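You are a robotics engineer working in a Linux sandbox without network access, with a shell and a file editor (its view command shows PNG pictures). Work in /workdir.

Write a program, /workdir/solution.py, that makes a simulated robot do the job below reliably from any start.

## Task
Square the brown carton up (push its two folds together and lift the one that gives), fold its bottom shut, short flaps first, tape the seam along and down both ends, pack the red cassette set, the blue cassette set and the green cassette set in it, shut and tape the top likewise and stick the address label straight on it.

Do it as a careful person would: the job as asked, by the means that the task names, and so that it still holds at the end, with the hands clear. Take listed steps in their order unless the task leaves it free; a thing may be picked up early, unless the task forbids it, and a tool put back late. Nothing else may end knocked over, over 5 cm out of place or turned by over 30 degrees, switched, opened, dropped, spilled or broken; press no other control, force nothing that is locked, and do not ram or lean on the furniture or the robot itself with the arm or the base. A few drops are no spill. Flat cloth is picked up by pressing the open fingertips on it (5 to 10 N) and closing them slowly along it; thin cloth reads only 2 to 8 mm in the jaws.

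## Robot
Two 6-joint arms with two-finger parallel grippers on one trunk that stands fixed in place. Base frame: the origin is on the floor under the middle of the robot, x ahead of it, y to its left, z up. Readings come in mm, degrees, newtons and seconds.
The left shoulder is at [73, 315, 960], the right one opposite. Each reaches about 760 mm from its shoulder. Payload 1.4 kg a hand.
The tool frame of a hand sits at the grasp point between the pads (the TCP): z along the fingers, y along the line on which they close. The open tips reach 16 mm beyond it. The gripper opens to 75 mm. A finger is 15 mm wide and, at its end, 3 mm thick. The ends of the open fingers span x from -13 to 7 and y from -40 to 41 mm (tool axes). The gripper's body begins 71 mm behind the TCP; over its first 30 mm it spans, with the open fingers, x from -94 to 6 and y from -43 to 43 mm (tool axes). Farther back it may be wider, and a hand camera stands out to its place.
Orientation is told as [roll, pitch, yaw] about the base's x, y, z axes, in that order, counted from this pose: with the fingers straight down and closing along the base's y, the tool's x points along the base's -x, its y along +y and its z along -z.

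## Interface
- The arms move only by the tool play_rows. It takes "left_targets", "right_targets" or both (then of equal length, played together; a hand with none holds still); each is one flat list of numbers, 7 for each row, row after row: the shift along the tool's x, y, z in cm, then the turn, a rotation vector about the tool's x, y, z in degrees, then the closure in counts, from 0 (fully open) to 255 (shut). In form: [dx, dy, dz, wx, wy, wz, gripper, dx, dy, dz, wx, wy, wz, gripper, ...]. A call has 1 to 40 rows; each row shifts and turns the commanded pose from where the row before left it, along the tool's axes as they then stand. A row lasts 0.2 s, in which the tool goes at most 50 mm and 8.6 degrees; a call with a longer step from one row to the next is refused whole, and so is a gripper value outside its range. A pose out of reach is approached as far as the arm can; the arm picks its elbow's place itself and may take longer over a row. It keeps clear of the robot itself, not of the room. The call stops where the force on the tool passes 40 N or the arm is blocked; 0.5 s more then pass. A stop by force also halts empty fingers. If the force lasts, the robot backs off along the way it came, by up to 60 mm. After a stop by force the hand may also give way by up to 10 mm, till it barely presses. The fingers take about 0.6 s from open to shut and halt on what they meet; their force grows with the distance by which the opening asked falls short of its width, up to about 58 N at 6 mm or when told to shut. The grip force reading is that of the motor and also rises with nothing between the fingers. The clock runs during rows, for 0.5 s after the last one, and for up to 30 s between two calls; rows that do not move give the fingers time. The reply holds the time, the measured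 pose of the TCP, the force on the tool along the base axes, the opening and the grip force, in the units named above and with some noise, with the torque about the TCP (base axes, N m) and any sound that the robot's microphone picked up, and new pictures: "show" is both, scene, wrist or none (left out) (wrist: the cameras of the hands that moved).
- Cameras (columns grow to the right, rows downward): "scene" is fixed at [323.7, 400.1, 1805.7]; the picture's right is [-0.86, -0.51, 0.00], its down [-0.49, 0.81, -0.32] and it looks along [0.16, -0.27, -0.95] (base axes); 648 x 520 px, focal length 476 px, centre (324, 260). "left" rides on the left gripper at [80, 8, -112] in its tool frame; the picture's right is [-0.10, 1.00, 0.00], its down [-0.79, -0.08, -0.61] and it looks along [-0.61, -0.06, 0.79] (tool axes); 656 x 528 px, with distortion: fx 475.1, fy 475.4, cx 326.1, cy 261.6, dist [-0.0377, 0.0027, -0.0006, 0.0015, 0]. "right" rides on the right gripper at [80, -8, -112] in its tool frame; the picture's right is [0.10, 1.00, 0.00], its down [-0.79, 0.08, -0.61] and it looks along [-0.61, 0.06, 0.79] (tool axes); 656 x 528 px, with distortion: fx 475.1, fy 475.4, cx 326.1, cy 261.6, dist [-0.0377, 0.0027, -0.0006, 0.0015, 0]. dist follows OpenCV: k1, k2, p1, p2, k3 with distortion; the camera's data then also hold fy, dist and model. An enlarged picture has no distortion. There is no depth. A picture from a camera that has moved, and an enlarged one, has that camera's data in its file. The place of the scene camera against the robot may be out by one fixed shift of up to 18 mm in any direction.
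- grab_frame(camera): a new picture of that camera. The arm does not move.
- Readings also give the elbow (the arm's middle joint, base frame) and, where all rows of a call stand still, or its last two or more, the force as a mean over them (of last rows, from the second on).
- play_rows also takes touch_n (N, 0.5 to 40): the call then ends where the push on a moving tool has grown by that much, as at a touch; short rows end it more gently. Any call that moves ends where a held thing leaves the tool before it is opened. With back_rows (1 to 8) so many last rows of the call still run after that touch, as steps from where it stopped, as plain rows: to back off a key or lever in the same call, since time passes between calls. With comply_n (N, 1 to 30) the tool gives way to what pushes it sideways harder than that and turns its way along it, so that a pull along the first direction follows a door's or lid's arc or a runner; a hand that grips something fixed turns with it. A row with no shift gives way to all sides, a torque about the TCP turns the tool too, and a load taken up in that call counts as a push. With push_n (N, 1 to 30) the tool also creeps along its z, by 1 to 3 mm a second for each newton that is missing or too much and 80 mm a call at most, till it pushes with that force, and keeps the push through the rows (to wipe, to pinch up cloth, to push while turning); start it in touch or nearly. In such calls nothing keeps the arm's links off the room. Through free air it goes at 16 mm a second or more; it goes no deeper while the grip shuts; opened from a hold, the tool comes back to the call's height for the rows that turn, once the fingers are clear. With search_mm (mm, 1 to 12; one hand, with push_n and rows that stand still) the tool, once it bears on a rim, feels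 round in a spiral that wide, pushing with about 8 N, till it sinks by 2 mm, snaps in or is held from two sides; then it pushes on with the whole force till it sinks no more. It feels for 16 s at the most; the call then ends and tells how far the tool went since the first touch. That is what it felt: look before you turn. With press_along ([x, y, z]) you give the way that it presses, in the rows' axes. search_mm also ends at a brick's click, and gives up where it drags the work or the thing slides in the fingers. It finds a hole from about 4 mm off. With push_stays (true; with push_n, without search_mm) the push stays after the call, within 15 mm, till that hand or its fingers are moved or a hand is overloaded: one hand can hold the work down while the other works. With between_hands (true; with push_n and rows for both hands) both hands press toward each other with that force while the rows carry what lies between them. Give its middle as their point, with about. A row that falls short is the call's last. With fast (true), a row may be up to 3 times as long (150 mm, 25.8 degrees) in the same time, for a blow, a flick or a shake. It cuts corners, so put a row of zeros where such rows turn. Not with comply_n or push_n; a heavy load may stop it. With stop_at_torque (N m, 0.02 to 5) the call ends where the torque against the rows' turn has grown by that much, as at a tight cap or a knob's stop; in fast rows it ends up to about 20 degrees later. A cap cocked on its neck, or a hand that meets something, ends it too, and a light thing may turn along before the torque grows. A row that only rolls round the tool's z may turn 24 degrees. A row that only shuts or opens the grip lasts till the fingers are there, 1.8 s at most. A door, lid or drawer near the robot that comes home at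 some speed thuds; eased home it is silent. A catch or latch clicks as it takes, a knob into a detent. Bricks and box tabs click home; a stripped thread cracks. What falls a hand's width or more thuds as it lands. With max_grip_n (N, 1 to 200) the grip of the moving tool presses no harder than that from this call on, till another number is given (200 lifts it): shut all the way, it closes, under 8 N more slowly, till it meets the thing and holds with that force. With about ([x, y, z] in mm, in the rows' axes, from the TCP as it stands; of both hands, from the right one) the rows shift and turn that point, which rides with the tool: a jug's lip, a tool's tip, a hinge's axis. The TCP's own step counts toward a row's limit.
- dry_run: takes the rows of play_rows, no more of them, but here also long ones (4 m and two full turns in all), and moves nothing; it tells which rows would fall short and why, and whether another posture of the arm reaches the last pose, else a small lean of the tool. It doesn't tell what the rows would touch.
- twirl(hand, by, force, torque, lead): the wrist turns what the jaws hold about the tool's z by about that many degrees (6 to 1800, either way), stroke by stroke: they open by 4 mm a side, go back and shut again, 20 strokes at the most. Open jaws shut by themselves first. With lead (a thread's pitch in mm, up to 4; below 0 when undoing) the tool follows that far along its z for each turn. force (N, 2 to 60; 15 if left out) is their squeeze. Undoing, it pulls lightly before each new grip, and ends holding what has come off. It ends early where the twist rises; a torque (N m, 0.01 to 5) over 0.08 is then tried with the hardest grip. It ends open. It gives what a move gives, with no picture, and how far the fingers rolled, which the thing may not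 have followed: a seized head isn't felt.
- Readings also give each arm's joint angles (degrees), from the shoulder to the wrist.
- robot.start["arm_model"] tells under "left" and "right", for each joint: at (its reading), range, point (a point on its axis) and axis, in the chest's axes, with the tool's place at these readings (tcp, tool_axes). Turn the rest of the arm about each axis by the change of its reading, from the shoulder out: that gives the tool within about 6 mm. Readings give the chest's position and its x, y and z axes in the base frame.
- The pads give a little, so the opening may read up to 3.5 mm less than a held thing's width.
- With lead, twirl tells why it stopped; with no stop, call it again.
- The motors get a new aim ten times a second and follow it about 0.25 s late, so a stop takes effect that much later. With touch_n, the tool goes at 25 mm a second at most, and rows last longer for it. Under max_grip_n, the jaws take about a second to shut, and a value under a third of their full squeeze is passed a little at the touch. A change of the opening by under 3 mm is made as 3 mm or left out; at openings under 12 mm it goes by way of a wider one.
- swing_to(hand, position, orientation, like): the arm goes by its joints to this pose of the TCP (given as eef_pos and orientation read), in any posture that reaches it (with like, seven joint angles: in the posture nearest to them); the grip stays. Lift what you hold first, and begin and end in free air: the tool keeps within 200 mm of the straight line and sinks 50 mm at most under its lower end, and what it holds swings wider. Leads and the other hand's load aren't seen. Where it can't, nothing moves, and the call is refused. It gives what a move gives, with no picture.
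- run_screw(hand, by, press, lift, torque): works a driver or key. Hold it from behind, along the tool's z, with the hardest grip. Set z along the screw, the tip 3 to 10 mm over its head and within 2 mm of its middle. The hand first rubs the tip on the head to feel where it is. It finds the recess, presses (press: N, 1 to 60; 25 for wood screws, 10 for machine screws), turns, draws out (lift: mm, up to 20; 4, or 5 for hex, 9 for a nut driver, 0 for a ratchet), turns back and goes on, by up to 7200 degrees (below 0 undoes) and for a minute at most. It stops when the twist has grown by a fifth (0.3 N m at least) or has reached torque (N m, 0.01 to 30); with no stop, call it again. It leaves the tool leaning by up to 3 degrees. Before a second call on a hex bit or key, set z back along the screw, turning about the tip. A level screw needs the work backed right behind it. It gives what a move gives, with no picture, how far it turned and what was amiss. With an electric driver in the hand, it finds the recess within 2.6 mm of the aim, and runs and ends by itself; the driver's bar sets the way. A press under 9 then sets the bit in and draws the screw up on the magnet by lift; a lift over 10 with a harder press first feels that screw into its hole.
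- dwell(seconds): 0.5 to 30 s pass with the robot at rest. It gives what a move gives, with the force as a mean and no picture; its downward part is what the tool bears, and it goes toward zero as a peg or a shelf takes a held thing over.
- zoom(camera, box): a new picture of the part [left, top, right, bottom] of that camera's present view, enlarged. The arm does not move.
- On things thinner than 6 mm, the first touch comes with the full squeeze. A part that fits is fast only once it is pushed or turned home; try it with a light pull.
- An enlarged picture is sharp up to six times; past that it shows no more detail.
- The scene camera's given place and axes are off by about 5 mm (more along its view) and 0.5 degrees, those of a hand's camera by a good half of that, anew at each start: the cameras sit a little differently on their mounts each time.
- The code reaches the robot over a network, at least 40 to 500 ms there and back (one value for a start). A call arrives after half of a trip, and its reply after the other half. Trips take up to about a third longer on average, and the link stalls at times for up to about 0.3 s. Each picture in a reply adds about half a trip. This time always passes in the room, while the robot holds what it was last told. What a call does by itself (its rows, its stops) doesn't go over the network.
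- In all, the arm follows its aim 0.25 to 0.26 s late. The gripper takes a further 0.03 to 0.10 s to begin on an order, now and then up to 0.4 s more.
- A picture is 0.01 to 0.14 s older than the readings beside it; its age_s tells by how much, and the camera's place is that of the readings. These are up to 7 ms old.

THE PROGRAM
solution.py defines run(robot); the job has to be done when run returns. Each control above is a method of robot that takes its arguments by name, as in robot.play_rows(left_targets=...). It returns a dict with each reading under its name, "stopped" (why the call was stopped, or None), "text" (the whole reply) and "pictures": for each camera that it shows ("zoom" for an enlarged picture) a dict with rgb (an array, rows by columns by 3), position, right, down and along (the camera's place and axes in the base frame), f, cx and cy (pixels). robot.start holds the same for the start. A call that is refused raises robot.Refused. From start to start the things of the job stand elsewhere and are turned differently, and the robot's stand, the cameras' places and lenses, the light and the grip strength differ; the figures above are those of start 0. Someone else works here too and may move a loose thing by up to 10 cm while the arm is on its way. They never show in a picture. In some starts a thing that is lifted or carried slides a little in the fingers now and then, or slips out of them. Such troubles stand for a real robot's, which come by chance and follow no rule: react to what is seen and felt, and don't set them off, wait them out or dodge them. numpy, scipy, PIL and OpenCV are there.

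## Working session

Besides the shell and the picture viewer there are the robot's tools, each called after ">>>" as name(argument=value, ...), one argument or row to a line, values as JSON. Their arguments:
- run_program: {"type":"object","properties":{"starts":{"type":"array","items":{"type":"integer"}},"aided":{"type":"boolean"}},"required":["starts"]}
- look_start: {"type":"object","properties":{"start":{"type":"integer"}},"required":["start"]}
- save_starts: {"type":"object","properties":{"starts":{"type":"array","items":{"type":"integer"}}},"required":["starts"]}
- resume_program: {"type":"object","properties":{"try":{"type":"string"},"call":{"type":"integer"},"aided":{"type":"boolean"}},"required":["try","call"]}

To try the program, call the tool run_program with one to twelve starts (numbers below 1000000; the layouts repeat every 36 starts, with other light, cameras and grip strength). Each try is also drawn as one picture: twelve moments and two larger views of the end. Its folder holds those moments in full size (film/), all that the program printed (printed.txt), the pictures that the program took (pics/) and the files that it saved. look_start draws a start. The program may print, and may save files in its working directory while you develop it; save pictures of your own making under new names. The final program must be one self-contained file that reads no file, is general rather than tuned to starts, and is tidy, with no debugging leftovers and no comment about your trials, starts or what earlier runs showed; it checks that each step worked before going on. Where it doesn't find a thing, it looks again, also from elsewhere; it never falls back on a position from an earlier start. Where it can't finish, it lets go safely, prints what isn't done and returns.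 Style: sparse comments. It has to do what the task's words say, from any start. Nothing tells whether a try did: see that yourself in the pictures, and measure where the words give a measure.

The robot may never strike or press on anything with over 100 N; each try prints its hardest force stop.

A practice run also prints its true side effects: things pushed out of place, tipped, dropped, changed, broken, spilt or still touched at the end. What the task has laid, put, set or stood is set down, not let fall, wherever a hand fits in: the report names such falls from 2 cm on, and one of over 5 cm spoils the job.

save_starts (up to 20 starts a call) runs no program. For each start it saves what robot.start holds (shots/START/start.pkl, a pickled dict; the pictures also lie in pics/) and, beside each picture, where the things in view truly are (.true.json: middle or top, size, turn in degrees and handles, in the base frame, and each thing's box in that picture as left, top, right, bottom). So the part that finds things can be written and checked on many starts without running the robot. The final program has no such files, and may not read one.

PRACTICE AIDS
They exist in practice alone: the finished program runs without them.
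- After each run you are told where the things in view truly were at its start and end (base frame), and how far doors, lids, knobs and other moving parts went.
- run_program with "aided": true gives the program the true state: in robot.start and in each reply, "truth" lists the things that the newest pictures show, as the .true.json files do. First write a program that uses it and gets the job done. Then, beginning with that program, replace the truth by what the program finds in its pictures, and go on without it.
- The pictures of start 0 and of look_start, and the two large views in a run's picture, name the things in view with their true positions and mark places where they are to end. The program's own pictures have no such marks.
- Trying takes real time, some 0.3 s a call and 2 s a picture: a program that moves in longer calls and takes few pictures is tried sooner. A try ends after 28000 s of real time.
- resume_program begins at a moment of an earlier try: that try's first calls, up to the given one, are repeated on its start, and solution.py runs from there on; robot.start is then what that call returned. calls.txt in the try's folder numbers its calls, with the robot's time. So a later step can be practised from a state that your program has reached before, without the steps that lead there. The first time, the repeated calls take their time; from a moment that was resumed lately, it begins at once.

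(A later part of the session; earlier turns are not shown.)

```bash
cd /workdir && sed -n '150,337p' runs/085_start138/log.txt | cut -c1-260
```

```text
pick red 1 [ 0. 56.  0.] [-18.   0.  26.] [ 0.24  0.   -0.97] 3.3 [483.1  41.1]
moved? [ 0.22 -0.29  0.5   0.11] 83.3 960
put [-0.56  0.2  -0.85] 36.6 9.7
  lift -0.2 (90.1)
  seen [433.5  40.1 789.2] 2.8 92.3 [-1.3  1.   0.5  0.2] | W 87.7 Bb:90 Fb:90 Lb:90 Bt:1 ([445.5  42.5 790. ]) ((3.0 90))
packed red 5304.5 (((497.0 45.0 783.0) 93.0 0) ((409.0 483.0 776.0) -30.0 0) ((277.0 486.0 776.0) -122.0 0))
pick blue 0 [ 0. 56.  0.] [28.  0. 26.] [-0.12  0.   -0.99] 8.2 [433.5  40.1]
moved? [ 0.  -2.4 -1.5 -0. ] 83.0 880
put [-0.66  0.73 -0.27] 36.3 14.9
  lift -0.3 (86.9)
  seen [433.6  40.1 789.2] 2.8 92.3 [-1.4  0.9  0.4  0.1] | W 87.7 Bb:90 Fb:90 Lb:90 Bt:1 ([445.5  42.5 790. ]) ((3.0 90))
packed blue 3972.1 (((497.0 45.0 783.0) 93.0 0) ((447.0 43.0 780.0) -87.0 0) ((277.0 486.0 776.0) -122.0 0))
pick green 1 [ 0. 56.  0.] [-18.   0.  26.] [ 0.24  0.   -0.97] 1.2 [382.7  37.6]
moved? [-0.65 -0.37  0.26 -0.06] 81.2 800
put [ 1.5  0.7 -1.2] 36.3 14.0
  lift 0.1 (84.7)
  seen [433.4  39.  789.2] 2.6 92.6 [-1.3 -1.2 -0.4  1. ] | W 87.7 Bb:90 Fb:90 Lb:90 Bt:1 Lt:-1 ([445.   42.5 790. ]) ((3.0 90))
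packed green 4020.9 (((497.0 45.0 783.0) 93.0 0) ((447.0 43.0 780.0) -87.0 0) ((395.0 39.0 783.0) 93.0 0))
== checkpoint 9 call 510 t 908.0 cpu 122.1
>> 10 fold the top shut
spot 1.1 [455. -30. -40.]
square 11.0 92.6 46.0 (left right) [455. -30. -40.]
moved? [ 0.2  1.1 -1.4  0. ] 81.2 1170
  #518 pinched (l (2 0 2) (0 0 3) 2.8) (r (-1 -1 0) (1 1 2) 2.8)
  #519 sheared (l (2 -2 4) (-2 3 -2) 2.8) (r (-4 -1 0) (2 1 1) 2.8)
  lift 0.3 (95.8)
  seen [456.1 -27.8 790. ] -39.0 92.2 [ 0.6 -1.5  0.3 -1.1] | W 87.7 Bb:90 Lb:90 Lt:-1 ([468.5 -24.5 790. ]) ((-39.0 90))
straddle 8.1 [[-0.59  0.   -0.81] [ 0.    1.    0.  ] [ 0.81  0.   -0.59]]
moved? [ 0.9 -0.2 -1.2  0.1] 91.7 1440
right [  5.4 -25.9  41.3] left [-58.6  -1.1  41.5]
right [  1.4 -25.7  39.8] left [-58.6  -1.1  41.6]
right [ -0.9 -25.7  39.7] left [-58.6  -1.1  41.6]
  #538 straddled (l (-9 11 -14) (1 -1 4) 74.8) (r (-8 2 -1) (3 1 2) 75.0)
first -4.0 [-77.7  71.8  90. ] [[-0.42  0.   -0.91] [ 0.    1.    0.  ] [ 0.91  0.   -0.42]]
  #547 first (l (0 2 -7) (-3 5 9) 3.5) (r (-3 -1 1) (0 0 -1) 74.8)
second 15.0 [[-0.   -0.87 -0.5 ] [-1.   -0.    0.  ] [ 0.    0.5  -0.87]]
STOP 984.5 stopped in row 8 (right hand): the force on the tool passed its limit at 48 N (the readings are from after the stop); the commanded pose is now the measured one
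TROUBLE Blocked('a hand is held up at its work') shut_top shut fold_long work
resync right [ 0.4  0.4 -3.9  3.4  2.  -0. ]
  lift 3.0 (86.2 82.3 91.4)
  seen [455.9 -25.2 790. ] -33.9 91.5 [76.6 90.8 36.1  1.9] | W 87.8 Bb:90 Fb:90 Lb:90 Bt:1 Ft:35 Lt:88 Rt:82 ([470.  -21.5 790. ]) ((-34.0 90))
spot 1.1 [455. -30. -40.]
best 3
carry 13.7 [455.9 -25.2 790. ] [455.  -30.  789.2] ([ 0.02 -0.52 -0.85] [ 0.76  0.47 -0.44])
resync left [-0.5 -0.7  1.6 -1.2  0.1  0.5]
moved? [ 2.1  0.3 -3.3 -0.2] 89.5 1530
span [-1.4 74.4 18.8] [  1.5 -72.2  28.6]
  #577 squeezed (l (-14 -13 13) (5 6 0) 48.3) (r (3 10 13) (-4 -5 -1) 0.0)
span 147.0 146.2
  #578 half (l (-16 -13 11) (2 7 0) 48.3) (r (2 10 15) (-4 -7 1) 0.0)
span 147.0 146.4
  #579 carried (l (-16 -12 9) (5 6 1) 48.3) (r (3 10 15) (-4 -7 3) 0.0)
  lift 1.1 (93.5)
  seen [453.9 -28.  789.2] -37.8 91.7 [75.6 90.2 35.4  1.3] | W 87.8 Bb:90 Lb:90 Bt:1 Ft:35 Lt:88 Rt:82 ([467.5 -25.  790. ]) ((-37.0 90))
first -5.3 [-77.   47.6  82.2] [[-0.42  0.53 -0.74] [ 0.    0.81  0.58] [ 0.91  0.24 -0.34]]
REACH , approached as far as the arm can: row 9 (row 9: joint 4 at its end (1 is at the shoulder); short by 3.0 mm and 3.0 degrees) right_eef_pos: [356.0, -168.2, 102
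  #593 first (l (-1 2 -7) (2 -1 0) 3.0) (r (0 0 0) (0 1 0) 0.0)
second 15.0 [[-0.   -0.87 -0.5 ] [-1.   -0.    0.  ] [ 0.    0.5  -0.87]]
  #595 second (l (-7 -24 -5) (6 9 0) 3.0) (r (13 17 -5) (-8 -16 19) 0.0)
resync left [ 2.6 -1.8  2.5 -1.7  3.3  1.8]
  lift -0.4 (84.3 84.3 93.7)
  seen [460.1 -17.7 789.2] -36.0 91.5 [77.4 87.3 36.6  6.7] | W 87.8 Bb:90 Fb:90 Lb:90 Bt:6 Ft:38 Lt:88 Rt:83 ([473.5 -13.5 790. ]) ((-36.0 90))
first -4.6 [-76.9  46.9  81.7] [[-0.42  0.54 -0.73] [ 0.    0.8   0.6 ] [ 0.91  0.25 -0.34]]
  #614 first (l (0 3 -6) (0 0 0) 3.0) (r (0 0 0) (0 0 -1) 0.0)
second 15.0 [[-0.   -0.87 -0.5 ] [-1.    0.    0.  ] [ 0.    0.5  -0.87]]
  #616 second (l (-5 -23 -4) (7 9 0) 3.0) (r (13 17 -6) (-7 -16 20) 0.0)
  lift -1.4 (84.6 84.6 96.4)
  seen [466.3  -6.4 789.2] -33.9 91.4 [76.4 86.5 35.6  6.5] | W 87.9 Bb:90 Lb:90 Bt:7 Ft:36 Lt:88 Rt:82 ([479.  -3. 790.]) ((-34.0 90))
best 3
carry 13.7 [466.3  -6.4 789.2] [455.  -30.  789.2] ([ 0.02 -0.52 -0.85] [ 0.76  0.47 -0.44])
moved? [-1.4 -0.4  1.2  0.3] 86.3 1610
span [-2.1 73.7 22.5] [  2.4 -73.5  26.2]
  #636 squeezed (l (-13 -13 11) (6 6 -1) 47.8) (r (4 15 18) (-6 -7 1) 0.0)
span 147.4 147.0
  #637 half (l (-17 -13 9) (6 8 1) 47.8) (r (4 13 17) (-3 -6 0) 0.0)
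span 147.4 147.4
  #638 carried (l (-18 -12 8) (4 8 0) 47.8) (r (4 13 16) (-4 -5 2) 0.0)
  lift -0.8 (96.0)
  seen [453.4 -25.  789.2] -39.2 92.1 [76.5 87.3 34.8  6.4] | W 87.9 Bb:90 Lb:90 Bt:7 Ft:35 Lt:88 Rt:82 ([466.5 -22.5 790. ]) ((-39.0 90))
first -5.6 [-77.5  40.   94. ] [[-0.42  0.52 -0.74] [ 0.    0.82  0.57] [ 0.91  0.24 -0.35]]
REACH , approached as far as the arm can: row 8 (row 8: joint 4 at its end (1 is at the shoulder); short by 3.0 mm and 3.0 degrees) right_eef_pos: [355.2, -156.6, 102
STOP 1202.8 stopped in row 9 (left hand): the force on the tool passed its limit at 46 N (the readings are from after the stop); the commanded pose is now the measured one
TROUBLE Blocked('a hand is held up at its work') shut_top shut fold_long work
REACH , approached as far as the arm can: row 1 (row 1: joint 4 at its end (1 is at the shoulder); short by 11.0 mm and 0.0 degrees) right_eef_pos: [355.2, -156.6, 10
STOP 1205.7 out of reach
REACH , approached as far as the arm can: row 1 (row 1: joint 4 at its end (1 is at the shoulder); short by 42.0 mm and 0.0 degrees) right_eef_pos: [355.2, -156.6, 10
STOP 1207.6 out of reach
REACH , approached as far as the arm can: row 1 (row 1: joint 4 at its end (1 is at the shoulder); short by 41.0 mm and 0.0 degrees) right_eef_pos: [355.2, -156.6, 10
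STOP 1208.5 out of reach
REACH , approached as far as the arm can: row 1 (row 1: joint 4 at its end (1 is at the shoulder); short by 42.0 mm and 0.0 degrees) right_eef_pos: [355.2, -156.6, 10
STOP 1209.5 out of reach
TROUBLE Blocked('the left arm is held up on its way') let_go park travel
REACH , approached as far as the arm can: row 1 (row 1: joint 4 at its end (1 is at the shoulder); short by 40.0 mm and 0.0 degrees) right_eef_pos: [355.2, -156.6, 10
STOP 1210.5 out of reach
REACH , approached as far as the arm can: row 1 (row 1: joint 4 at its end (1 is at the shoulder); short by 40.0 mm and 0.0 degrees) right_eef_pos: [355.2, -156.6, 10
STOP 1211.5 out of reach
REACH , approached as far as the arm can: row 1 (row 1: joint 4 at its end (1 is at the shoulder); short by 39.0 mm and 0.0 degrees) right_eef_pos: [355.2, -156.6, 10
STOP 1212.5 out of reach
REACH , approached as far as the arm can: row 1 (row 1: joint 4 at its end (1 is at the shoulder); short by 42.0 mm and 0.0 degrees) right_eef_pos: [355.2, -156.6, 10
STOP 1213.5 out of reach
REACH , approached as far as the arm can: row 1 (row 1: joint 4 at its end (1 is at the shoulder); short by 41.0 mm and 0.0 degrees) right_eef_pos: [355.2, -156.6, 10
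STOP 1214.5 out of reach
REACH , approached as far as the arm can: row 1 (row 1: joint 4 at its end (1 is at the shoulder); short by 41.0 mm and 0.0 degrees) right_eef_pos: [355.2, -156.6, 10
STOP 1215.5 out of reach
REACH , approached as far as the arm can: row 1 (row 1: joint 4 at its end (1 is at the shoulder); short by 41.0 mm and 0.0 degrees) right_eef_pos: [355.2, -156.6, 10
STOP 1216.5 out of reach
REACH , approached as far as the arm can: row 1 (row 1: joint 4 at its end (1 is at the shoulder); short by 41.0 mm and 0.0 degrees) right_eef_pos: [355.2, -156.6, 10
STOP 1217.5 out of reach
REACH , approached as far as the arm can: row 1 (row 1: joint 4 at its end (1 is at the shoulder); short by 41.0 mm and 0.0 degrees) right_eef_pos: [355.2, -156.6, 10
STOP 1218.4 out of reach
REACH , approached as far as the arm can: row 1 (row 1: joint 4 at its end (1 is at the shoulder); short by 41.0 mm and 0.0 degrees) right_eef_pos: [355.2, -156.6, 10
STOP 1219.3 out of reach
REACH , approached as far as the arm can: row 1 (row 1: joint 4 at its end (1 is at the shoulder); short by 42.0 mm and 0.0 degrees) right_eef_pos: [355.2, -156.6, 10
STOP 1220.3 out of reach
REACH , approached as far as the arm can: row 1 (row 1: joint 4 at its end (1 is at the shoulder); short by 41.0 mm and 0.0 degrees) right_eef_pos: [355.2, -156.6, 10
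STOP 1221.3 out of reach
REACH , approached as far as the arm can: row 1 (row 1: joint 4 at its end (1 is at the shoulder); short by 42.0 mm and 0.0 degrees) right_eef_pos: [355.2, -156.6, 10
STOP 1222.4 out of reach
REACH , approached as far as the arm can: row 1 (row 1: joint 4 at its end (1 is at the shoulder); short by 42.0 mm and 0.0 degrees) right_eef_pos: [355.2, -156.6, 10
STOP 1223.4 out of reach
REACH , approached as far as the arm can: row 1 (row 1: joint 4 at its end (1 is at the shoulder); short by 42.0 mm and 0.0 degrees) right_eef_pos: [355.2, -156.6, 10
STOP 1224.4 out of reach
REACH , approached as far as the arm can: row 1 (row 1: joint 4 at its end (1 is at the shoulder); short by 40.0 mm and 0.0 degrees) right_eef_pos: [355.2, -156.6, 10
STOP 1225.4 out of reach
REACH , approached as far as the arm can: row 1 (row 1: joint 4 at its end (1 is at the shoulder); short by 41.0 mm and 0.0 degrees) right_eef_pos: [355.2, -156.5, 10
STOP 1226.3 out of reach
REACH , approached as far as the arm can: row 1 (row 1: joint 4 at its end (1 is at the shoulder); short by 41.0 mm and 0.0 degrees) right_eef_pos: [355.2, -156.5, 10
STOP 1227.4 out of reach
REACH , approached as far as the arm can: row 1 (row 1: joint 4 at its end (1 is at the shoulder); short by 40.0 mm and 0.0 degrees) right_eef_pos: [355.2, -156.5, 10
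STOP 1228.3 out of reach
REACH , approached as far as the arm can: row 1 (row 1: joint 4 at its end (1 is at the shoulder); short by 40.0 mm and 0.0 degrees) right_eef_pos: [355.2, -156.5, 10
STOP 1229.3 out of reach
REACH , approached as far as the arm can: row 1 (row 1: joint 4 at its end (1 is at the shoulder); short by 40.0 mm and 0.0 degrees) right_eef_pos: [355.2, -156.5, 10
STOP 1230.4 out of reach
REACH , approached as far as the arm can: row 1 (row 1: joint 4 at its end (1 is at the shoulder); short by 42.0 mm and 0.0 degrees) right_eef_pos: [355.2, -156.5, 10
STOP 1231.3 out of reach
REACH , approached as far as the arm can: row 1 (row 1: joint 4 at its end (1 is at the shoulder); short by 42.0 mm and 0.0 degrees) right_eef_pos: [355.2, -156.5, 10
STOP 1232.3 out of reach
REACH , approached as far as the arm can: row 1 (row 1: joint 4 at its end (1 is at the shoulder); short by 43.0 mm and 0.0 degrees) right_eef_pos: [355.2, -156.5, 10
STOP 1233.3 out of reach
REACH , approached as far as the arm can: row 1 (row 1: joint 4 at its end (1 is at the shoulder); short by 41.0 mm and 0.0 degrees) right_eef_pos: [355.2, -156.5, 10
STOP 1234.4 out of reach
REACH , approached as far as the arm can: row 1 (row 1: joint 4 at its end (1 is at the shoulder); short by 41.0 mm and 0.0 degrees) right_eef_pos: [355.2, -156.5, 10
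STOP 1235.4 out of reach
REACH , approached as far as the arm can: row 1 (row 1: joint 4 at its end (1 is at the shoulder); short by 42.0 mm and 0.0 degrees) right_eef_pos: [355.2, -156.5, 10
STOP 1236.4 out of reach
REACH , approached as far as the arm can: row 1 (row 1: joint 4 at its end (1 is at the shoulder); short by 41.0 mm and 0.0 degrees) right_eef_pos: [355.2, -156.5, 10
STOP 1237.4 out of reach
REACH , approached as far as the arm can: row 1 (row 1: joint 4 at its end (1 is at the shoulder); short by 41.0 mm and 0.0 degrees) right_eef_pos: [355.2, -156.5, 10
STOP 1238.4 out of reach
REACH , approached as far as the arm can: row 1 (row 1: joint 4 at its end (1 is at the shoulder); short by 40.0 mm and 0.0 degrees) right_eef_pos: [355.2, -156.5, 10
STOP 1239.4 out of reach
REACH , approached as far as the arm can: row 1 (row 1: joint 4 at its end (1 is at the shoulder); short by 40.0 mm and 0.0 degrees) right_eef_pos: [355.2, -156.5, 10
STOP 1240.4 out of reach
REACH , approached as far as the arm can: row 1 (row 1: joint 4 at its end (1 is at the shoulder); short by 40.0 mm and 0.0 degrees) right_eef_pos: [355.2, -156.5, 10
STOP 1241.5 out of reach
REACH , approached as far as the arm can: row 1 (row 1: joint 4 at its end (1 is at the shoulder); short by 40.0 mm and 0.0 degrees) right_eef_pos: [355.2, -156.5, 10
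STOP 1242.5 out of reach
REACH , approached as far as the arm can: row 1 (row 1: joint 4 at its end (1 is at the shoulder); short by 40.0 mm and 0.0 degrees) right_eef_pos: [355.2, -156.5, 10
STOP 1243.4 out of reach
REACH , approached as far as the arm can: row 1 (row 1: joint 4 at its end (1 is at the shoulder); short by 40.0 mm and 0.0 degrees) right_eef_pos: [355.2, -156.5, 10
STOP 1244.4 out of reach
REACH , approached as far as the arm can: row 1 (row 1: joint 4 at its end (1 is at the shoulder); short by 41.0 mm and 0.0 degrees) right_eef_pos: [355.2, -156.5, 10
STOP 1245.4 out of reach
  lift -0.9 (87.2 81.0 87.1 76.5)
  seen [464.7 -35.2 789.2] -31.6 91.6 [78.4 96.2 46.7  6.1] | W 87.9 Bb:90 Fb:90 Lb:90 Bt:6 Ft:45 Lt:88 Rt:84 ([478. -32. 790.]) ((-31.0 90))
spot 1.1 [455. -30. -40.]
best 3
carry 13.7 [464.7 -35.2 789.2] [455.  -30.  789.2] ([ 0.04 -0.52 -0.85] [ 0.54  0.34 -0.77])
REACH , approached as far as the arm can: row 1 (row 1: joint 4 at its end (1 is at the shoulder); short by 42.0 mm and 0.0 degrees) right_eef_pos: [344.2, -154.1, 10
STOP 1261.9 out of reach
REACH , approached as far as the arm can: row 1 (row 1: joint 4 at its end (1 is at the shoulder); short by 41.0 mm and 0.0 degrees) right_eef_pos: [344.2, -154.1, 10
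STOP 1263.0 out of reach
REACH , approached as far as the arm can: row 1 (row 1: joint 4 at its end (1 is at the shoulder); short by 42.0 mm and 0.0 degrees) right_eef_pos: [344.2, -154.1, 10
STOP 1264.2 out of reach
REACH , approached as far as the arm can: row 1 (row 1: joint 4 at its end (1 is at the shoulder); short by 42.0 mm and 0.0 degrees) right_eef_pos: [344.2, -154.1, 10
STOP 1265.3 out of reach
TROUBLE Blocked('the left arm is held up on its way') shut_top shut bring_box hop carry_box travel_both travel
REACH , approached as far as the arm can: row 1 (row 1: joint 4 at its end (1 is at the shoulder); short by 11.0 mm and 0.0 degrees) right_eef_pos: [344.2, -154.1, 10
STOP 1268.1 out of reach
REACH , approached as far as the arm can: row 1 (row 1: joint 4 at its end (1 is at the shoulder); short by 40.0 mm and 0.0 degrees) right_eef_pos: [344.1, -153.8, 10
STOP 1270.0 out of reach
REACH , approached as far as the arm can: row 1 (row 1: joint 4 at its end (1 is at the shoulder); short by 40.0 mm and 0.0 degrees) right_eef_pos: [344.1, -153.8, 10
STOP 1270.9 out of reach
REACH , approached as far as the arm can: row 1 (row 1: joint 4 at its end (1 is at the shoulder); short by 40.0 mm and 0.0 degrees) right_eef_pos: [344.1, -153.8, 10
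STOP 1271.9 out of reach
TROUBLE Blocked('the left arm is held up on its way') let_go park travel
GAVE UP the left arm is held up on its way
```

```bash
cd /workdir && cat src/carry.py
```

```text
# How far the fingers lean across a cassette set as they come down on it, how wide they stand, and how awkward that is.
TAKES = np.array([(0, 56, 0), (11, 61, 4.4), (-11, 61, 4.4), (22, 67, 8.8), (-22, 67, 8.8), (0, 44, 14)])
STRAIGHT_DOWN = np.outer((85, 12, 0), Z)


def cassette_grips(shifts, tilts=(0, 7, 14, 25)):
    """The tool's poses in a cassette set's frame."""
    grips = list(itertools.product(shifts, sorted({*tilts, *(-t for t in tilts)}), (1, -1)))
    return (np.array([vec(shift, 0, 26) for shift, _, _ in grips]),
            np.array([frame(vec(sin(tilt), 0, -cos(tilt)), Y * flip) for _, tilt, flip in grips]))


def leaning(grips, lean):
    """The grips with the fingers leaning across the set, which tilts into line with them as they close."""
    return grips[0] - vec(0, 14 * sin(lean), 17 * abs(sin(lean))), rot(X, lean) @ grips[1]


def from_above(thing, grips, way):
    ps = thing.middle + grips[0] @ thing.axes.T
    return ps[:, None] + way, repeated(thing.axes @ grips[1], len(way))


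def putting_scores(a, goal, grips, way, obstacles):
    return a.score('left', *from_above(goal, grips, way), 46, obstacles, other=False)


def taking_scores(b, colour, grips):
    """For each way to come down and each grip. Taken both aslant and off its middle, a set may swing in the fingers."""
    way, around = np.outer((0, 30, 70), Z), b.blocks(colour)
    swings = 7 * np.outer(np.abs(TAKES[:, 0]) > 15, grips[0][:, 0] != 0)
    return np.array([b.a.score('left', *from_above(b.things[colour], leaning(grips, lean), way), width, around, other=False)
                     for lean, width, _ in TAKES]) - swings


def cassette_again(b, colour, views, least=0.58):
    """A cassette set as it stands or lies now, first sought where it was; or None."""
    old, others, masked = b.things[colour], b.solids(colour), b.blocks('carton', 'feeder', *ORDER)
    yaw, found, best = bearing(old.axes[:, 0]), None, least
    for form, anywhere in itertools.product((cassette, toppled), (False, True)):
        for guess in cassette_guesses(views, colour, form, others, masked) if anywhere else [(*old.middle[:2], yaw)]:
            k, support, _ = fit(lambda k: [form(*k)], (*guess, 0), (6, 6, 4, 1.5), views, colour, others, 6)
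            if support > best:
                found, best = form(*k[:2], yaw + wrap(k[2] - yaw, 180)), support + 0.05
            if best > 0.88:
                return found
    return found


def seek_cassette(b, colour):
    b.things[colour] = b.search(f'{colour} cassette set', lambda views: cassette_again(b, colour, views), b.things[colour].middle, ['left'])


def stays_put(b, colour):
    """With the left hand over a cassette set: finds it again and returns whether it is about as it was."""
    old = b.things[colour]
    now = cassette_again(b, colour, [b.e.hand('left'), b.e.scene(old.middle, 380)])
    if now is None:
        seek_cassette(b, colour)
        return False
    b.things[colour] = now
    return norm(now.middle - old.middle) < 12 and norm(rotvec(old.axes.T @ now.axes)) < 10


def glance(b):
    """Notes where the cassette sets, the gun and the feeder are if the fixed camera shows them elsewhere."""
    views = [b.e.scene(vec(470, y, TABLE), 600) for y in (300, -300)]
    for colour in (c for c in ORDER if c in b.things):
        now = cassette_again(b, colour, views, 0.68)
        if now is not None and norm(now.middle - b.things[colour].middle) > 15:
            note('glance', colour, b.things[colour].middle, now.middle)
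            b.things[colour] = now
    for again, old, keep in ((gun_again, b.gun, b.set_gun), (label_again, b.label, b.set_label)):
        pose = again(b, views)
        if pose is not None and 15 < norm(pose[:2] - old[:2]) < 130:
            note('glance', old, pose)
            keep(pose)


def hold_cassette(a, grip):
    centres = (np.array(list(itertools.product((-42, 0, 42), (0,), (-20, 20)))) - grip[0]) @ grip[1]
    a.hold('left', np.column_stack([centres, np.full(6, 23)]), 1.7, -grip[0] @ grip[1])


def lose_cassette(b, colour, grip):
    """Finds a set that has slipped out of the fingers, and whatever it may have struck."""
    a = b.a
    b.things[colour] = cassette(*a.point('left')[:2], bearing(a.pose('left')[1] @ grip[1][0]))
    a.hold('left', None)
    a.grip('left', 47)
    a.shift('left', Z * np.clip(TABLE + 160 - a.point('left')[2], 0, 100), speed=20)
    seek_cassette(b, colour)
    glance(b)


def scooping(thing, grip, side):
    """A toppled set all but fills the jaws: one finger goes down beside it and nudges it along while the other comes down."""
    finger, poses = vec(0, 37.5 * side * np.sign(grip[1][2, 1]), 16), []
    for beside, up, roll in ((12, 70, 22), (12, 6, 22), (-5, 6, 22), (-9, 6, 12), (-13, 6, 0), (-13, 0, 0)):
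        R = rot(X, side * roll) @ grip[1]
        poses.append(holding((thing.middle, thing.axes), (grip[0] + grip[1] @ finger + vec(0, up, side * beside) - R @ finger, R)))
    return poses


def path_score(a, poses, around):
    return a.score('left', *(np.array([x]) for x in zip(*poses)), 75, around[1:], around[:1], False)[0]


def scooping_plan(b, thing, around):
    """The grip on a toppled set and the side it is scooped from; and their score."""
    grips = [(vec(0, 3 + 16 * cos(tilt), 0), frame(vec(sin(tilt), -cos(tilt), 0), Z * flip)) for tilt in (0, 18, -18, 35, -35) for flip in (1, -1)]
    return first_good(itertools.product(grips, (1, -1)), [lambda option: path_score(b.a, scooping(thing, *option), around)], 5)


def righting_plan(b, colour, grip):
    """The poses by which the hand sets a scooped set down nearly upright and draws its finger out from under it."""
    thing, around = b.things[colour], b.blocks(colour)
    places, outlines = parking_places(b, floor_taken([b.things['carton']]))
    places = sorted(itertools.compress(places, gap(outlines, around[1:]) > 45), key=lambda p: norm(p.middle - thing.middle))

    def way(place, roll):
        p, R = holding((place.middle, place.axes @ rot(X, 17) @ rot(Y, roll)), grip)
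        return [(p + Z * 60, R), (p + Z * 2, R), (p + Z * 2 - unit(R[:, 2] * (1, 1, 0)) * 55, R)]

    def room_beyond(poses):
        fallen = vec(*(poses[1][0] + 1.2 * (poses[1][0] - poses[2][0]))[:2], TABLE + 20, 0)
        return min(inside(b.table, fallen), gap(fallen[None], around[1:])) - 55

    ways = (way(turned, roll) for place in places[::3] for turned in either_way(place) for roll in (0, 180))
    return first_good(ways, [room_beyond, lambda poses: path_score(b.a, poses, around)], 2.5)


def drag_cassette(b, colour):
    """Presses on a toppled set that cannot be scooped where it lies and slides it toward open table."""
    a, thing, around = b.a, b.things[colour], b.blocks(colour)
    rim, top, leans = outline(thing), thing.middle + Z * CASSETTE[1] / 2, hands(range(0, 360, 30), (10, 25, 40), range(-90, 91, 45))

    def merit(d):
        rims = rim + np.outer((0, 0.2, 0.4, 0.7, 1), (*d, 0))[:, None]
        room = np.minimum(gap(rims, around[1:]), inside(b.table, rims).min(-1) + 15)
        return min(room[-1], 90) - abs(norm((top + d - FOOT['left'])[:2]) - 390) / 2 - 20 * max(0, min(room[0], 12) - room.min())

    def plan(d, side):
        tips = top + np.outer((0, 0, 0.5, 1, 1), d) + np.outer((45, 0, 0, 0, 45), Z)
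        scores, ps, Rs = tip_plan(a, side, tips, leans, around, [])
        return best_path((np.minimum(scores, 6) - 2 * Rs[:, 0, 2, 2], ps, Rs))

    shifts = sorted((far * heading(yaw) for far in (60, 120) for yaw in range(0, 360, 20)), key=merit, reverse=True)[:6]
    (d, side), score = first_good(itertools.product(shifts, SIDES), [lambda option: plan(*option)[0]], 4)
    note('drag', colour, side, top, d, score)
    if score < 0:
        raise Trouble(f'the toppled {colour} cassette set is out of reach')
    _, ps, Rs = plan(d, side)
    a.closure[side] = 255
    a.reach(side, ps[0], Rs[0], b.blocks())
    a.move(side, ps[1] + Z * 15, speed=10)
    if a.feel(side, -Z, 28) is not None:
        start = a.pose(side)[0]
        a.play({side: [braced(side, start + d * t, Rs[0], -Z * 6) for t in np.linspace(0, 1, 22)]})
        b.things[colour] = Block(thing.middle + d, thing.axes, thing.size)
    a.move(side, a.pose(side)[0] + Z * 50, Rs[0], speed=10)
    a.park('right', b.blocks())
    seek_cassette(b, colour)


def right_cassette(b, colour):
    """Stands a toppled cassette set on its long edge again, or at least brings it nearer to that."""
    a, ((grip, side), taking) = b.a, scooping_plan(b, b.things[colour], b.blocks(colour))
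    way, putting = righting_plan(b, colour, grip) if taking >= 0 else (None, -np.inf)
    note('right', colour, taking, putting, grip[1][:, 2], way and way[1][0])
    if putting < -2:
        return drag_cassette(b, colour)
    a.closure['left'] = 0
    a.reach('left', *scooping(b.things[colour], grip, side)[0], b.blocks())
    a.level('left')
    if not stays_put(b, colour):
        return None
    poses = scooping(b.things[colour], grip, side)
    a.move('left', *poses[0])
    a.play({'left': through(poses[:2], 12) + through(poses[1:], 3, 2.5)})
    if not 66 < a.grip('left', 0, max_grip_n=14) < 74:
        a.grip('left', 75)
        a.move('left', *poses[0], speed=10)
        return seek_cassette(b, colour)
    hold_cassette(a, grip)
    try:
        a.shift('left', Z * 35, speed=10)
        a.travel('left', *way[0], b.blocks(colour))
        a.level('left')
        a.move('left', way[1][0] + Z * 14, speed=8)
        a.feel('left', -Z, 30, 3)
    except Slipped:
        return lose_cassette(b, colour, grip)
    a.hold('left', None)
    b.things[colour] = cassette(*a.point('left')[:2], bearing(way[1][1] @ grip[1][0]))
    a.grip('left', 75)
    a.shift('left', -Z * 3, speed=2)
    a.shift('left', way[2][0] - way[1][0], speed=4)
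    a.shift('left', Z * 40)
    return seek_cassette(b, colour)


def pick_cassette(b, colour, goals, way, obstacles, grips):
    """Grips a cassette set so that it can be set down at one of the goals; returns that goal and the grip, or None."""
    a, putting = b.a, np.array([putting_scores(b.a, g, grips, way, obstacles) for g in goals])[:, None]
    awkward = 6 * np.abs(grips[1][:, 0, 2]) + np.abs(grips[0][:, 0]) / 6 + TAKES[:, 2:]
    for _ in range(10):
        thing = b.things[colour]
        if thing.axes[2, 2] < 0.5:
            right_cassette(b, colour)
            continue
        scores = np.minimum(taking_scores(b, colour, grips) - 2, putting)
        table = np.minimum(scores, 7) * 3 - awkward - 0.3 * np.arange(len(goals))[:, None, None]
        g, i, k = np.unravel_index(np.argmax(table), table.shape)
        note('pick', colour, g, TAKES[i], grips[0][k], grips[1][k][:, 2], scores[g, i, k], goals[g].middle[:2])
        if scores[g, i, k] < -1:
            return None
        grip, (lean, width, _) = (grips[0][k], grips[1][k]), TAKES[i]
        p, R = holding((thing.middle, thing.axes), leaning(grip, lean))
        a.closure['left'] = counts(width)
        a.reach('left', p + Z * 70, R, b.blocks())
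        if not stays_put(b, colour):
            continue
        p, R = holding((b.things[colour].middle, b.things[colour].axes), leaning(grip, lean))
        a.move('left', p + Z * 45, R)
        if width < 50:
            a.level('left')
        if not a.move('left', p, speed=12) and 30 < a.grip('left', 0, max_grip_n=14) < 42 + abs(lean) / 1.5:
            hold_cassette(a, grip)
            return goals[g], grip
        a.grip('left', width)
        a.move('left', p + Z * 70, R)
        seek_cassette(b, colour)
    raise Trouble(f'the {colour} cassette set could not be gripped')


def lower_cassette(b, colour, stops, ready):
    """Takes the held set down by the stops; returns whether it got there, and else lifts it out again."""
    a = b.a
    a.travel('left', *stops[0], b.blocks(colour), margin=26)
    a.level('left')
    if not ready():
        return False
    stopped = a.play({'left': through(stops[:-1], 16) + glide(stops[-2], (stops[-1][0] - Z * 2, stops[-1][1]), 4)})
    note('put', a.lag('left'), a.opening('left'), a.reply['left_grasp_force'])
    if a.opening('left') < 20:
        raise Slipped('the cassette set has left the fingers')
    left = stops[-1][0] - a.pose('left')[0]
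    if norm(left) < 14 or not stopped and norm(left[:2]) < 8 and norm(left) < 19:
        return True
    a.play({'left': through([a.pose('left')] + [stop for stop in stops[::-1] if stop[0][2] > a.pose('left')[0][2]], 16)})
    return False


def set_aside(b, colour, grip):
    """Lowers the held set onto free table near where it stood."""
    a, home, around = b.a, b.things[colour], b.blocks(colour)
    places, outlines = parking_places(b, floor_taken([b.things['carton']]))
    places = sorted(itertools.compress(places, gap(outlines, around[1:]) > 30), key=lambda p: norm(p.middle - home.middle))
    fits = lambda place: putting_scores(a, place, (grip[0][None], grip[1][None]), STRAIGHT_DOWN, around)[0]
    b.things[colour] = place = first_good((turned for p in (home, *places) for turned in either_way(p)), [fits], 4)[0]
    p, R = holding((place.middle, place.axes), grip)
    a.travel('left', p + STRAIGHT_DOWN[0], R, around)
    a.move('left', p + Z * 35, speed=12)
    a.feel('left', -Z, 45, 4)


def move_cassette(b, colour, goals, way, obstacles, grips, ready=lambda: True):
    """Carries a cassette set to one of the goals, to which way leads down; returns False if no grip serves.

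    If the goal is not ready or free, the set is put aside."""
    a = b.a
    for _ in range(4):
        picked = pick_cassette(b, colour, goals, way, obstacles, grips)
        if picked is None:
            return False
        goal, grip = picked
        p, R = holding((goal.middle, goal.axes), grip)
        stops = [(p + offset, R) for offset in way]
        try:
            a.shift('left', Z * 35, speed=10)
            there = lower_cassette(b, colour, stops, ready)
            if not there:
                set_aside(b, colour, grip)
        except Slipped:
            lose_cassette(b, colour, grip)
            continue
        a.hold('left', None)
        a.grip('left', 47)
        if not there:
            a.shift('left', Z * 85, speed=22)
            raise Trouble(f'the place for the {colour} cassette set is not free')
        a.play({'left': through(stops[::-1], 22)})
        b.things[colour] = goal
        return True
    raise Trouble(f'the {colour} cassette set keeps slipping')


def floor_taken(blocks, plans=()):
    """The cells of the table that the blocks take, and the hands where their plans bring them as low as a cassette set."""
    taken = np.any([block.distance(GROUND + Z * (block.middle[2] - TABLE)) < 0 for block in blocks], 0).astype(np.uint8)
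    for plan in plans:
        for side, path in plan.items():
            balls = arm_balls(side, inverse(side, *path)[0], 48).reshape(-1, 4)
            for *centre, radius in balls[balls[:, 2] - balls[:, 3] < TABLE + CASSETTE[2] + 12]:
                cv2.circle(taken, [int(i) for i in cells(vec(*centre))[::-1]], int(radius / CELL + 0.5), 1, -1)
    return taken > 0


def cells(points):
    index = np.clip(np.rint((points - GROUND[0, 0])[..., :2] / CELL).astype(int), 0, np.subtract(GROUND.shape[:2], 1))
    return index[..., 0], index[..., 1]


def room_from(taken, outlines):
    return ndimage.distance_transform_edt(~taken, CELL)[cells(outlines[..., :3])].min(-1)


def parking_places(b, taken):
    """Free places at which the left hand can set a cassette set down and pick it up again, and their outlines."""
    grid = itertools.product(np.arange(b.table[0] + 32, 660, 20), np.arange(-100, 780, 20), range(0, 180, 30))
    places = [cassette(*pose) for pose in grid]
    outlines, reach = np.array([outline(p) for p in places]), np.array([p.middle - FOOT['left'] for p in places]) * (1, 1, 0)
    radial = np.abs((unit(reach) * [p.axes[:, 0] for p in places]).sum(1))
    free = ((room_from(taken, outlines) > 22) & (gap(outlines, b.blocks(*ORDER)[1:]) > 36) & (inside(b.table, outlines, (12, 18)).min(-1) > 0)
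            & (norm(reach) > 235) & (norm(reach) < 475 + 55 * radial))
    return [p for p, ok in zip(places, free) if ok], outlines[free]


def clear_away(b, taken, wanted=None, also=()):
    """Sets the cassette sets that stand on taken cells down elsewhere, and off the wanted cells if it can be.

    Returns whether any was moved."""
    waiting = [c for c in ORDER if c in b.things]
    todo = sorted((c for c in waiting if c in also or room_from(taken, outline(b.things[c])) < 10), key=lambda c: -b.things[c].middle[1])
    if not todo:
        return False
    b.a.park('right', b.blocks())
    places, outlines = parking_places(b, taken)
    apart = lambda blocks: gap(outlines, blocks) > 30
    lasting = room_from(taken if wanted is None else wanted, outlines) > 22
    for _ in range(8):
        colour, old = todo[0], b.things[todo[0]]
        free = np.flatnonzero(apart([b.things[c] for c in waiting if c != colour]))
        left = apart([b.things[c] for c in waiting if c not in todo]) * (1 + 3 * lasting) * (len(todo) > 1)
        cost = [norm(places[i].middle - old.middle) / 400 - 2 * lasting[i] - 3 * left @ apart([places[i]]) / (left.sum() + 1) for i in free]
        best = free[np.argsort(cost)]
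        goals = [turned for i in (*best[:8], *best[8::9][:8]) for turned in either_way(places[i])]
        note('clear', colour, todo, len(places), len(free), lasting[free].sum())
        if goals and move_cassette(b, colour, goals, STRAIGHT_DOWN, b.blocks(colour), cassette_grips((0, -25, 25), (0, 12, 25, 38, 50))):
            todo.pop(0)
        else:
            todo = [c for c in waiting if c not in todo] + todo[1:] + todo[:1]
        if not todo:
            return True
    raise Trouble('there is no room for the cassette sets')


def either_way(block):
    return [Block(block.middle, rot(Z, turn) @ block.axes, block.size) for turn in (0, 180)]
```

```bash
cd /workdir && for d in runs/084_start* runs/085_start*; do echo -n "$(basename $d) "; awk '/^>> 10/{f=1} /^>> 11/{f=0} f' $d/log.txt | grep -E '^spot|^first|seen.*Ft' | sed -E 's/\[\[.*//; s/.*\| W [0-9.]+ //; s/\(\[.*//; s/[BFLR]b:[0-9]+ //g' | tr '\n' '|' | cut -c1-230; echo; done
```

```text
084_start120 spot 8 [485. -70. -40.]|Ft:-2 |first 4.9 [-88.3  71.9 104. ] |Bt:39 Ft:44 Lt:86 Rt:86 |

084_start121 spot 8 [485. -50. -35.]|Ft:-2 |first 4.7 [-89.   70.4  90. ] |Bt:39 Ft:42 Lt:86 Rt:86 |

084_start122 
084_start123 spot 5.3 [485.  30. -20.]|first 2.2 [-85.2  71.  104. ] |Bt:29 Ft:40 Lt:88 Rt:88 |

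084_start124 spot 8 [485. -70. -40.]|Bt:2 Ft:-1 Rt:1 |first 4.6 [-88.7  71.6 104. ] |Bt:40 Ft:45 Lt:86 Rt:86 |

084_start125 spot 6.1 [485.  30. -20.]|first 1.6 [-88.   72.3 104. ] |Bt:37 Ft:31 Lt:85 Rt:86 |

084_start126 spot 8 [485. -50. -40.]|Ft:-1 |first 3.8 [-87.4  71.5 104. ] |Bt:40 Ft:39 Lt:86 Rt:86 |

084_start127 spot 8 [485. -50. -30.]|Bt:1 Ft:-1 |first 4.9 [-88.5  71.3  98. ] |Bt:40 Ft:45 Lt:87 Rt:86 |

084_start128 spot 8 [500. -10. -25.]|first 5.2 [-88.4  70.  104. ] |Bt:42 Ft:26 Lt:85 Rt:87 |first 6.8 [-88.4  36.   90.9] |Bt:41 Ft:40 Lt:87 Rt:87 |

084_start129 spot 8 [485. -50. -35.]|Bt:-1 Ft:1 Rt:-2 |first 5.0 [-88.7  70.6  98. ] |Bt:45 Ft:40 Lt:86 Rt:86 |

084_start130 spot 8 [500. -30. -35.]|first 3.1 [-86.9  71.1 104. ] |Bt:40 Ft:29 Lt:85 Rt:86 |

084_start131 spot 8 [515. -30. -35.]|first 3.2 [-87.1  71.7 104. ] |Bt:40 Ft:30 Lt:85 Rt:86 |

085_start132 spot 6.5 [500.  50. -25.]|first 2.6 [-86.7  72.1  90. ] |Bt:44 Ft:38 Lt:87 Rt:86 |

085_start133 spot 8 [485. -50. -35.]|Ft:-1 |first 3.7 [-87.3  72.2 104. ] |Bt:40 Ft:29 Lt:85 Rt:86 |

085_start134 spot 8 [500.  30. -25.]|first 5.0 [-90.9  70.1  90. ] |Bt:39 Ft:48 Lt:88 Rt:88 |

085_start135 spot 8 [515. -30. -35.]|Ft:-1 |first 5.0 [-88.5  71.1 104. ] |Bt:40 Ft:29 Lt:86 Rt:86 |

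085_start136 
085_start137 spot 6.2 [ 440. -110.  -55.]|first 1.4 [-88.5  72.   90. ] |Bt:46 Ft:39 Lt:86 Rt:87 |

085_start138 spot 1.1 [455. -30. -40.]|first -4.0 [-77.7  71.8  90. ] |Bt:1 Ft:35 Lt:88 Rt:82 |spot 1.1 [455. -30. -40.]|Bt:1 Ft:35 Lt:88 Rt:82 |first -5.3 [-77.   47.6  82.2] |Bt:6 Ft:38 Lt:88 Rt:83 |first -4.6 [-76.9  46.9  81.7] |Bt:7 Ft:36

085_start139 spot 7.3 [485. -90. -25.]|Bt:-2 Ft:2 |first 6.8 [-90.3  70.9 104. ] |Bt:47 Ft:40 Lt:87 Rt:88 |

085_start140 spot 6.8 [485. -30. -25.]|first 3.6 [-84.7  71.1  98. ] |Bt:44 Ft:39 Lt:88 Rt:88 |

085_start141 spot 8 [500. -30. -35.]|first 2.6 [-86.6  71.5 104. ] |Bt:29 Ft:40 Lt:86 Rt:85 |

085_start142 spot 6.6 [500.  30. -25.]|first 2.2 [-87.5  72.   90. ] |spot 6.6 [500.  30. -25.]|first 3.6 [-87.4  36.   90.9] |Bt:41 Ft:29 Lt:85 Rt:87 |first 5.0 [-88.3  39.9  86.3] |Bt:40 Ft:16 Lt:85 Rt:86 |first 5.0 [-82.6  36.5  91.3] |Bt:4

085_start143 spot 8 [485. -50. -35.]|first 5.0 [-90.1  70.4  90. ] |Bt:48 Ft:39 Lt:88 Rt:88 |
```

```bash
cd /workdir && for d in runs/084_start* runs/085_start*; do echo -n "$(basename $d) "; awk '/^>> 6/{f=1} /^>> 7/{f=0} f' $d/log.txt | grep -E '^first|seen.*Fb|second \(' | sed -E 's/\[\[.*//; s/.*\| W [0-9.]+ //; s/\(\[.*//' | tr '\n' '|' | cut -c1-230; echo; done; cat vw.py; cat fake.py | head -80
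```

```text
084_start120 first 5.0 [-70.9  72.5 104. ] |  #323 second (l (-3 0 -8) (0 0 1) 2.8) (r (-14 -4 -9) (1 -1 6) 0.0)|Bb:40 Fb:43 Lb:86 Rb:86 Bt:2 Ft:1 |

084_start121 first 5.0 [-72.1  72.8 104. ] |  #362 second (l (-6 0 -8) (1 -1 1) 3.0) (r (-13 -4 -7) (0 -1 5) 0.0)|Bb:39 Fb:45 Lb:86 Rb:86 Ft:1 |

084_start122 first 5.0 [-77.4  73.4 104. ] |  #312 second (l (-4 -1 -6) (-1 1 2) 2.6) (r (-10 -5 -7) (0 -2 5) 0.0)|Bb:46 Fb:39 Lb:86 Rb:87 Ft:2 |

084_start123 first 5.0 [-86.1  71.  104. ] |  #335 second (l (-2 2 -5) (-1 1 1) 2.7) (r (-7 -6 -11) (1 0 5) 0.0)|Bb:46 Fb:40 Lb:88 Rb:88 Bt:1 |

084_start124 first 5.0 [-72.3  74.1 104. ] |  #313 second (l (-3 -3 -6) (-1 1 1) 2.9) (r (-12 -5 -8) (1 -1 5) 0.0)|Bb:40 Fb:44 Lb:86 Rb:86 |

084_start125 first 5.0 [-81.7  72.9  98. ] |  #326 second (l (-3 -1 -5) (0 1 0) 2.8) (r (-8 -8 -8) (0 -2 9) 0.0)|Bb:39 Fb:44 Lb:86 Rb:86 Ft:1 |

084_start126 first 5.0 [-70.8  73.8 104. ] |  #307 second (l (-2 0 -8) (1 0 0) 2.9) (r (-10 -3 -7) (1 -1 5) 0.0)|Bb:40 Fb:45 Lb:86 Rb:86 Bt:1 Ft:1 |

084_start127 first 5.0 [-77.3  74.6 103.9] |  #322 second (l (-3 1 -10) (1 -1 1) 2.8) (r (-11 -6 -7) (1 0 5) 0.0)|Bb:39 Fb:46 Lb:87 Rb:86 |

084_start128 first 5.3 [-86.4  72.6 104. ] |  #342 second (l (-5 -1 -5) (1 0 2) 3.0) (r (-7 -5 -8) (0 -1 5) 0.0)|Bb:39 Fb:48 Lb:88 Rb:87 |

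084_start129 first 7.0 [-88.9  71.5 104. ] |  #490 second (l (-2 -1 -7) (-2 2 2) 2.8) (r (-8 -6 -9) (0 -1 5) 0.0)|

084_start130 first 5.0 [-70.8  76.1 103.8] |  #320 second (l (-3 -4 -5) (1 0 1) 2.8) (r (-10 -5 -5) (1 -2 5) 0.0)|Bb:40 Fb:47 Lb:87 Rb:86 Ft:1 |

084_start131 first 5.0 [-71.4  72.7 104. ] |  #340 second (l (-3 -3 -9) (0 2 1) 2.7) (r (-9 -3 -6) (-1 -2 5) 0.0)|Bb:40 Fb:46 Lb:86 Rb:86 Bt:1 |

085_start132 first 5.0 [-70.8  72.1 104. ] |  #344 second (l (-2 -3 -4) (4 1 0) 3.1) (r (-11 -7 -1) (-2 -2 15) 0.0)|Bb:47 Fb:37 Lb:87 Rb:86 Bt:-5 Ft:1 |

085_start133 first 5.0 [-72.8  73.7 104. ] |  #320 second (l (-3 -1 -10) (0 0 1) 2.6) (r (-11 -4 -10) (1 -1 6) 0.0)|Bb:39 Fb:44 Lb:86 Rb:86 Ft:1 |

085_start134 first 7.0 [-88.2  72.3 104. ] |  #320 second (l (-1 0 -4) (0 1 1) 2.7) (r (-7 -7 -8) (0 -1 5) 0.0)|Bb:38 Fb:47 Lb:88 Rb:88 |

085_start135 first 5.0 [-86.   73.4 104. ] |  #385 second (l (-3 -1 -5) (0 1 1) 2.9) (r (-7 -6 -8) (1 -1 6) 0.0)|Bb:38 Fb:43 Lb:86 Rb:86 Ft:1 |

085_start136 
085_start137 first 5.0 [-81.1  72.   98. ] |  #318 second (l (-3 -1 -10) (1 -1 1) 2.7) (r (-9 -3 -7) (0 0 6) 0.0)|Bb:48 Fb:39 Lb:87 Rb:87 |

085_start138 first 5.4 [-86.4  73.3 104. ] |  #314 second (l (-2 -2 -5) (0 0 2) 2.8) (r (-5 -6 -7) (0 0 6) 0.0)|Bb:46 Fb:37 Lb:88 Rb:88 |

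085_start139 first 5.0 [-85.1  72.9  98. ] |  #307 second (l (-2 0 -8) (0 0 1) 2.7) (r (-6 -5 -6) (0 0 6) 0.0)|Bb:48 Fb:39 Lb:88 Rb:88 |

085_start140 first 6.0 [-87.   72.3 104. ] |  #304 second (l (-5 -1 -5) (-1 1 0) 3.0) (r (-7 -8 -8) (0 0 5) 0.0)|Bb:46 Fb:39 Lb:88 Rb:88 |

085_start141 first 5.0 [-72.5  70.2 104. ] |  #306 second (l (-2 -3 -8) (-1 1 1) 2.8) (r (-10 -7 -10) (1 -1 5) 0.0)|Bb:42 Fb:39 Lb:86 Rb:86 |

085_start142 first 5.3 [-88.2  73.6 104. ] |  #360 second (l (-4 -1 -5) (-1 0 1) 2.8) (r (-6 -8 -8) (-1 -2 5) 0.0)|Bb:38 Fb:47 Lb:87 Rb:86 |

085_start143 first 5.3 [-86.3  72.6 104. ] |  #421 second (l (-3 -2 -4) (1 -1 2) 2.8) (r (-7 -6 -9) (0 -1 5) 0.0)|Bb:46 Fb:38 Lb:88 Rb:88 Bt:2 |

from an import *
import an
def views_of(d):
    with open('/workdir/runs/'+d+'/views.pkl','rb') as f:
        while True:
            try: yield pickle.load(f)
            except EOFError: return
def eyes_of(x):
    FOOT.update(x['cal'][0]); ZERO.update(x['cal'][1]); e=object.__new__(Eyes); e.error,e.white=x['cal'][2:]; return e
def ready(e,x):
    v=View.__new__(View); vars(v).update(x); v.rgb=cv2.imdecode(v.rgb,1); return e.place(v)
def show(ims,cols,w):
    from tools import grid; grid([np.ascontiguousarray(i) for i in ims],cols,w)
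def drawn(v,blocks,colour=(255,0,255)):
    im=(255*(v.rgb/255.)**.7*(0.6+0.4*v.free[...,None])).astype(np.uint8)
    for p in v.project(edge_points(blocks,edge_samples(blocks,5))[0]): cv2.circle(im,tuple(int(c) for c in p),1,colour,-1)
    cv2.putText(im,f'{v.n} {v.source}',(4,22),0,.8,(255,255,0),2); return im
# kinematic dry run of solution.py: fake.py START... (perception = truth)
import os,sys,pickle,copy,inspect,time
import numpy as np
SOL=os.environ.get('SOL','/workdir/solution.py'); L=pickle.load(open('/workdir/layouts.pkl','rb')); os.makedirs('/tmp/fk',exist_ok=True); os.chdir('/tmp/fk')
def one(st):
    g={}; exec(compile(open(SOL).read(),SOL,'exec'),g); g['FAKE']=True; g['_log']=open(f'/tmp/fk/{st}.txt','w')
    to_rpy=lambda R: g['Rot'].from_matrix(R@g['DOWN']).as_euler('xyz',degrees=True); vec=g['vec']; note=g['note']
    class Fake:
        class Refused(Exception): pass
        def __init__(s):
            s.r=pickle.load(open(f'/workdir/shots/{st}/start.pkl','rb')); s.pics=s.r['pictures']; s.r['stopped']=None; s.r['text']=''; s.P={}; s.rows=0
            for k in g['SIDES']: s.set(k,*g['read_pose'](k,np.array([-40,-5,88,75,90,0.])))
            s.start=s.r
        def put(s,r):
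            s.r={**r,'pictures':s.pics}
            for k in g['SIDES']: s.set(k,np.array(r[k+'_eef_pos']),g['from_rpy'](r[k+'_orientation']))
        def set(s,k,p,R): s.P[k]=(p,R); s.r={**s.r,k+'_eef_pos':list(p),k+'_orientation':list(to_rpy(R))}
        def play_rows(s,**kw):
            names=' '.join(f.function for f in inspect.stack(0)[:9])
            for k in g['SIDES']:
                rows=kw.get(k+'_targets')
                if not rows: continue
                p,R=s.P[k]; worst=(99,)
                for i,r in enumerate(np.reshape(rows,(-1,7))):
                    if np.linalg.norm(r[:3])>5 or np.linalg.norm(r[3:6])>8.6: note('!!LONG',k,i,r)
                    p=p+R@r[:3]*10; R=R@g['from_rotvec'](r[3:6]); q=g['read_joints'](k,p,R); room=np.minimum(q-g['LIMITS'][:,0],g['LIMITS'][:,1]-q).min()
                    room=min(room,np.linalg.norm(g['read_pose'](k,q)[0]-p)*-1+50*(np.linalg.norm(g['read_pose'](k,q)[0]-p)<.5))
                    if room<worst[0]: worst=(room,i,p.round(),q.round())
                if worst[0]<1.5: note('!!REACH',names[16:70],k,worst)
                s.set(k,p,R); w=75*(1-r[6]/255)
                if abs(w-s.r.get('w'+k,-9))>1: s.r[k+'_opening']=max(w,36 if 'cassette' in names else 22 if 'gun' in names else 1.5)
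                s.r['w'+k]=w
            s.r={**s.r,'time':s.r['time']+.5+.2*len(rows or kw['left_targets'])/7}
            return s.r
        def zoom(s,**k): return {**s.r,'pictures':{'zoom':s.pics['scene']}}
        def __getattr__(s,n): return lambda **k: s.r
    def feel(s,side,way,far,step=5,at=g['TIP']):
        s.shift(side,way*far*.5); return s.point(side,at)
    g['Arms'].feel=feel
    g['fit']=lambda shape,guess,*a,**k:(np.array(guess,float),1.,500.)
    def view(s,src,pic):
        v=g['View'](s.a.robot.start['pictures']['scene'],src); v.reset(vec(150,145,130)); return v
    g['Eyes'].view=view
    if 'Roller' in g:
        g['Roller'].line_up=lambda *a:0; g['Roller'].miss=lambda *a:np.zeros(3); f0=g['Roller'].follow; g['Roller'].follow=lambda s,w:f0(s,w)+9
    g['Eyes'].place=lambda s,v:v
    def stock(b):
        l=L[st%36]; b.table=l['table']; b.things['leaflet']=g['easel'](l['leaf'][:2],l['leaf'][2],470)
        b.set_gun(vec(*l['gun'])); b.gun_home=b.gun_left=b.gun; b.set_box(g['lying'](*l['flat'])); b.set_label(vec(*l['label']))
        b.things.update({c:g['cassette'](*p) for c,p in zip(g['ORDER'],l['cas'])})
    g['Bench'].take_stock=stock; g['STEPS']=(('stock',lambda b:None),*g['STEPS'][1:]); g['glance']=lambda b:None
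    g['find_gun']=lambda *a:g['_B'][0].gun; g['find_label']=lambda *a:g['_B'][0].label
    rnd=np.random.default_rng(st); sb=g['Bench'].see_box; sl=g['see_lying']
    def see_box(b,*a,**k):
        who=inspect.stack(0)[1].function; box=b.box
        s={'stand_up':(9,4),'square':(5,2),'carry_box':(6,3),'shut':(5,2),'tape':(7,3)}.get(who)
        if s:
            shear=rnd.uniform(49,66) if who=='stand_up' else box.shear+rnd.normal(0,2.5) if who=='square' and abs(box.shear-90)<.01 else box.shear
            b.set_box(box.but(middle=box.middle+vec(*rnd.normal(0,s[0],2),0),axes=g['rot'](g['Z'],rnd.normal(0,s[1]))@box.axes,shear=shear))
        return sb(b,*a,**k)
    def see_lying(b,*sh):
        who=inspect.stack(0)[1].function; p=g['flat_pose'](b.box)
        if who in('bring_carton','open_carton'): b.set_box(g['lying'](*(p+rnd.normal(0,(6,6,2))),b.box.shear))
        return sl(b,*sh)
    g['Bench'].see_box=see_box; g['see_lying']=see_lying
    t=time.time(); r=Fake()
    try: g['run'](r); end='ok'
    except Exception as e: end=repr(e)
    txt=open(f'/tmp/fk/{st}.txt').read()
    if len(sys.argv)==2: print(txt[-5000:])
    print(st,end,'%.0fs cpu %.0fs sim'%(time.time()-t,r.r['time']),txt.count('!!'),'!!',flush=True)
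if __name__=='__main__':
    S=[int(x) for x in sys.argv[1:]] or range(36)
    if len(S)>1:
        import multiprocessing as mp
        with mp.Pool(2) as p: p.map(one,S,1)
    else: one(S[0])
```

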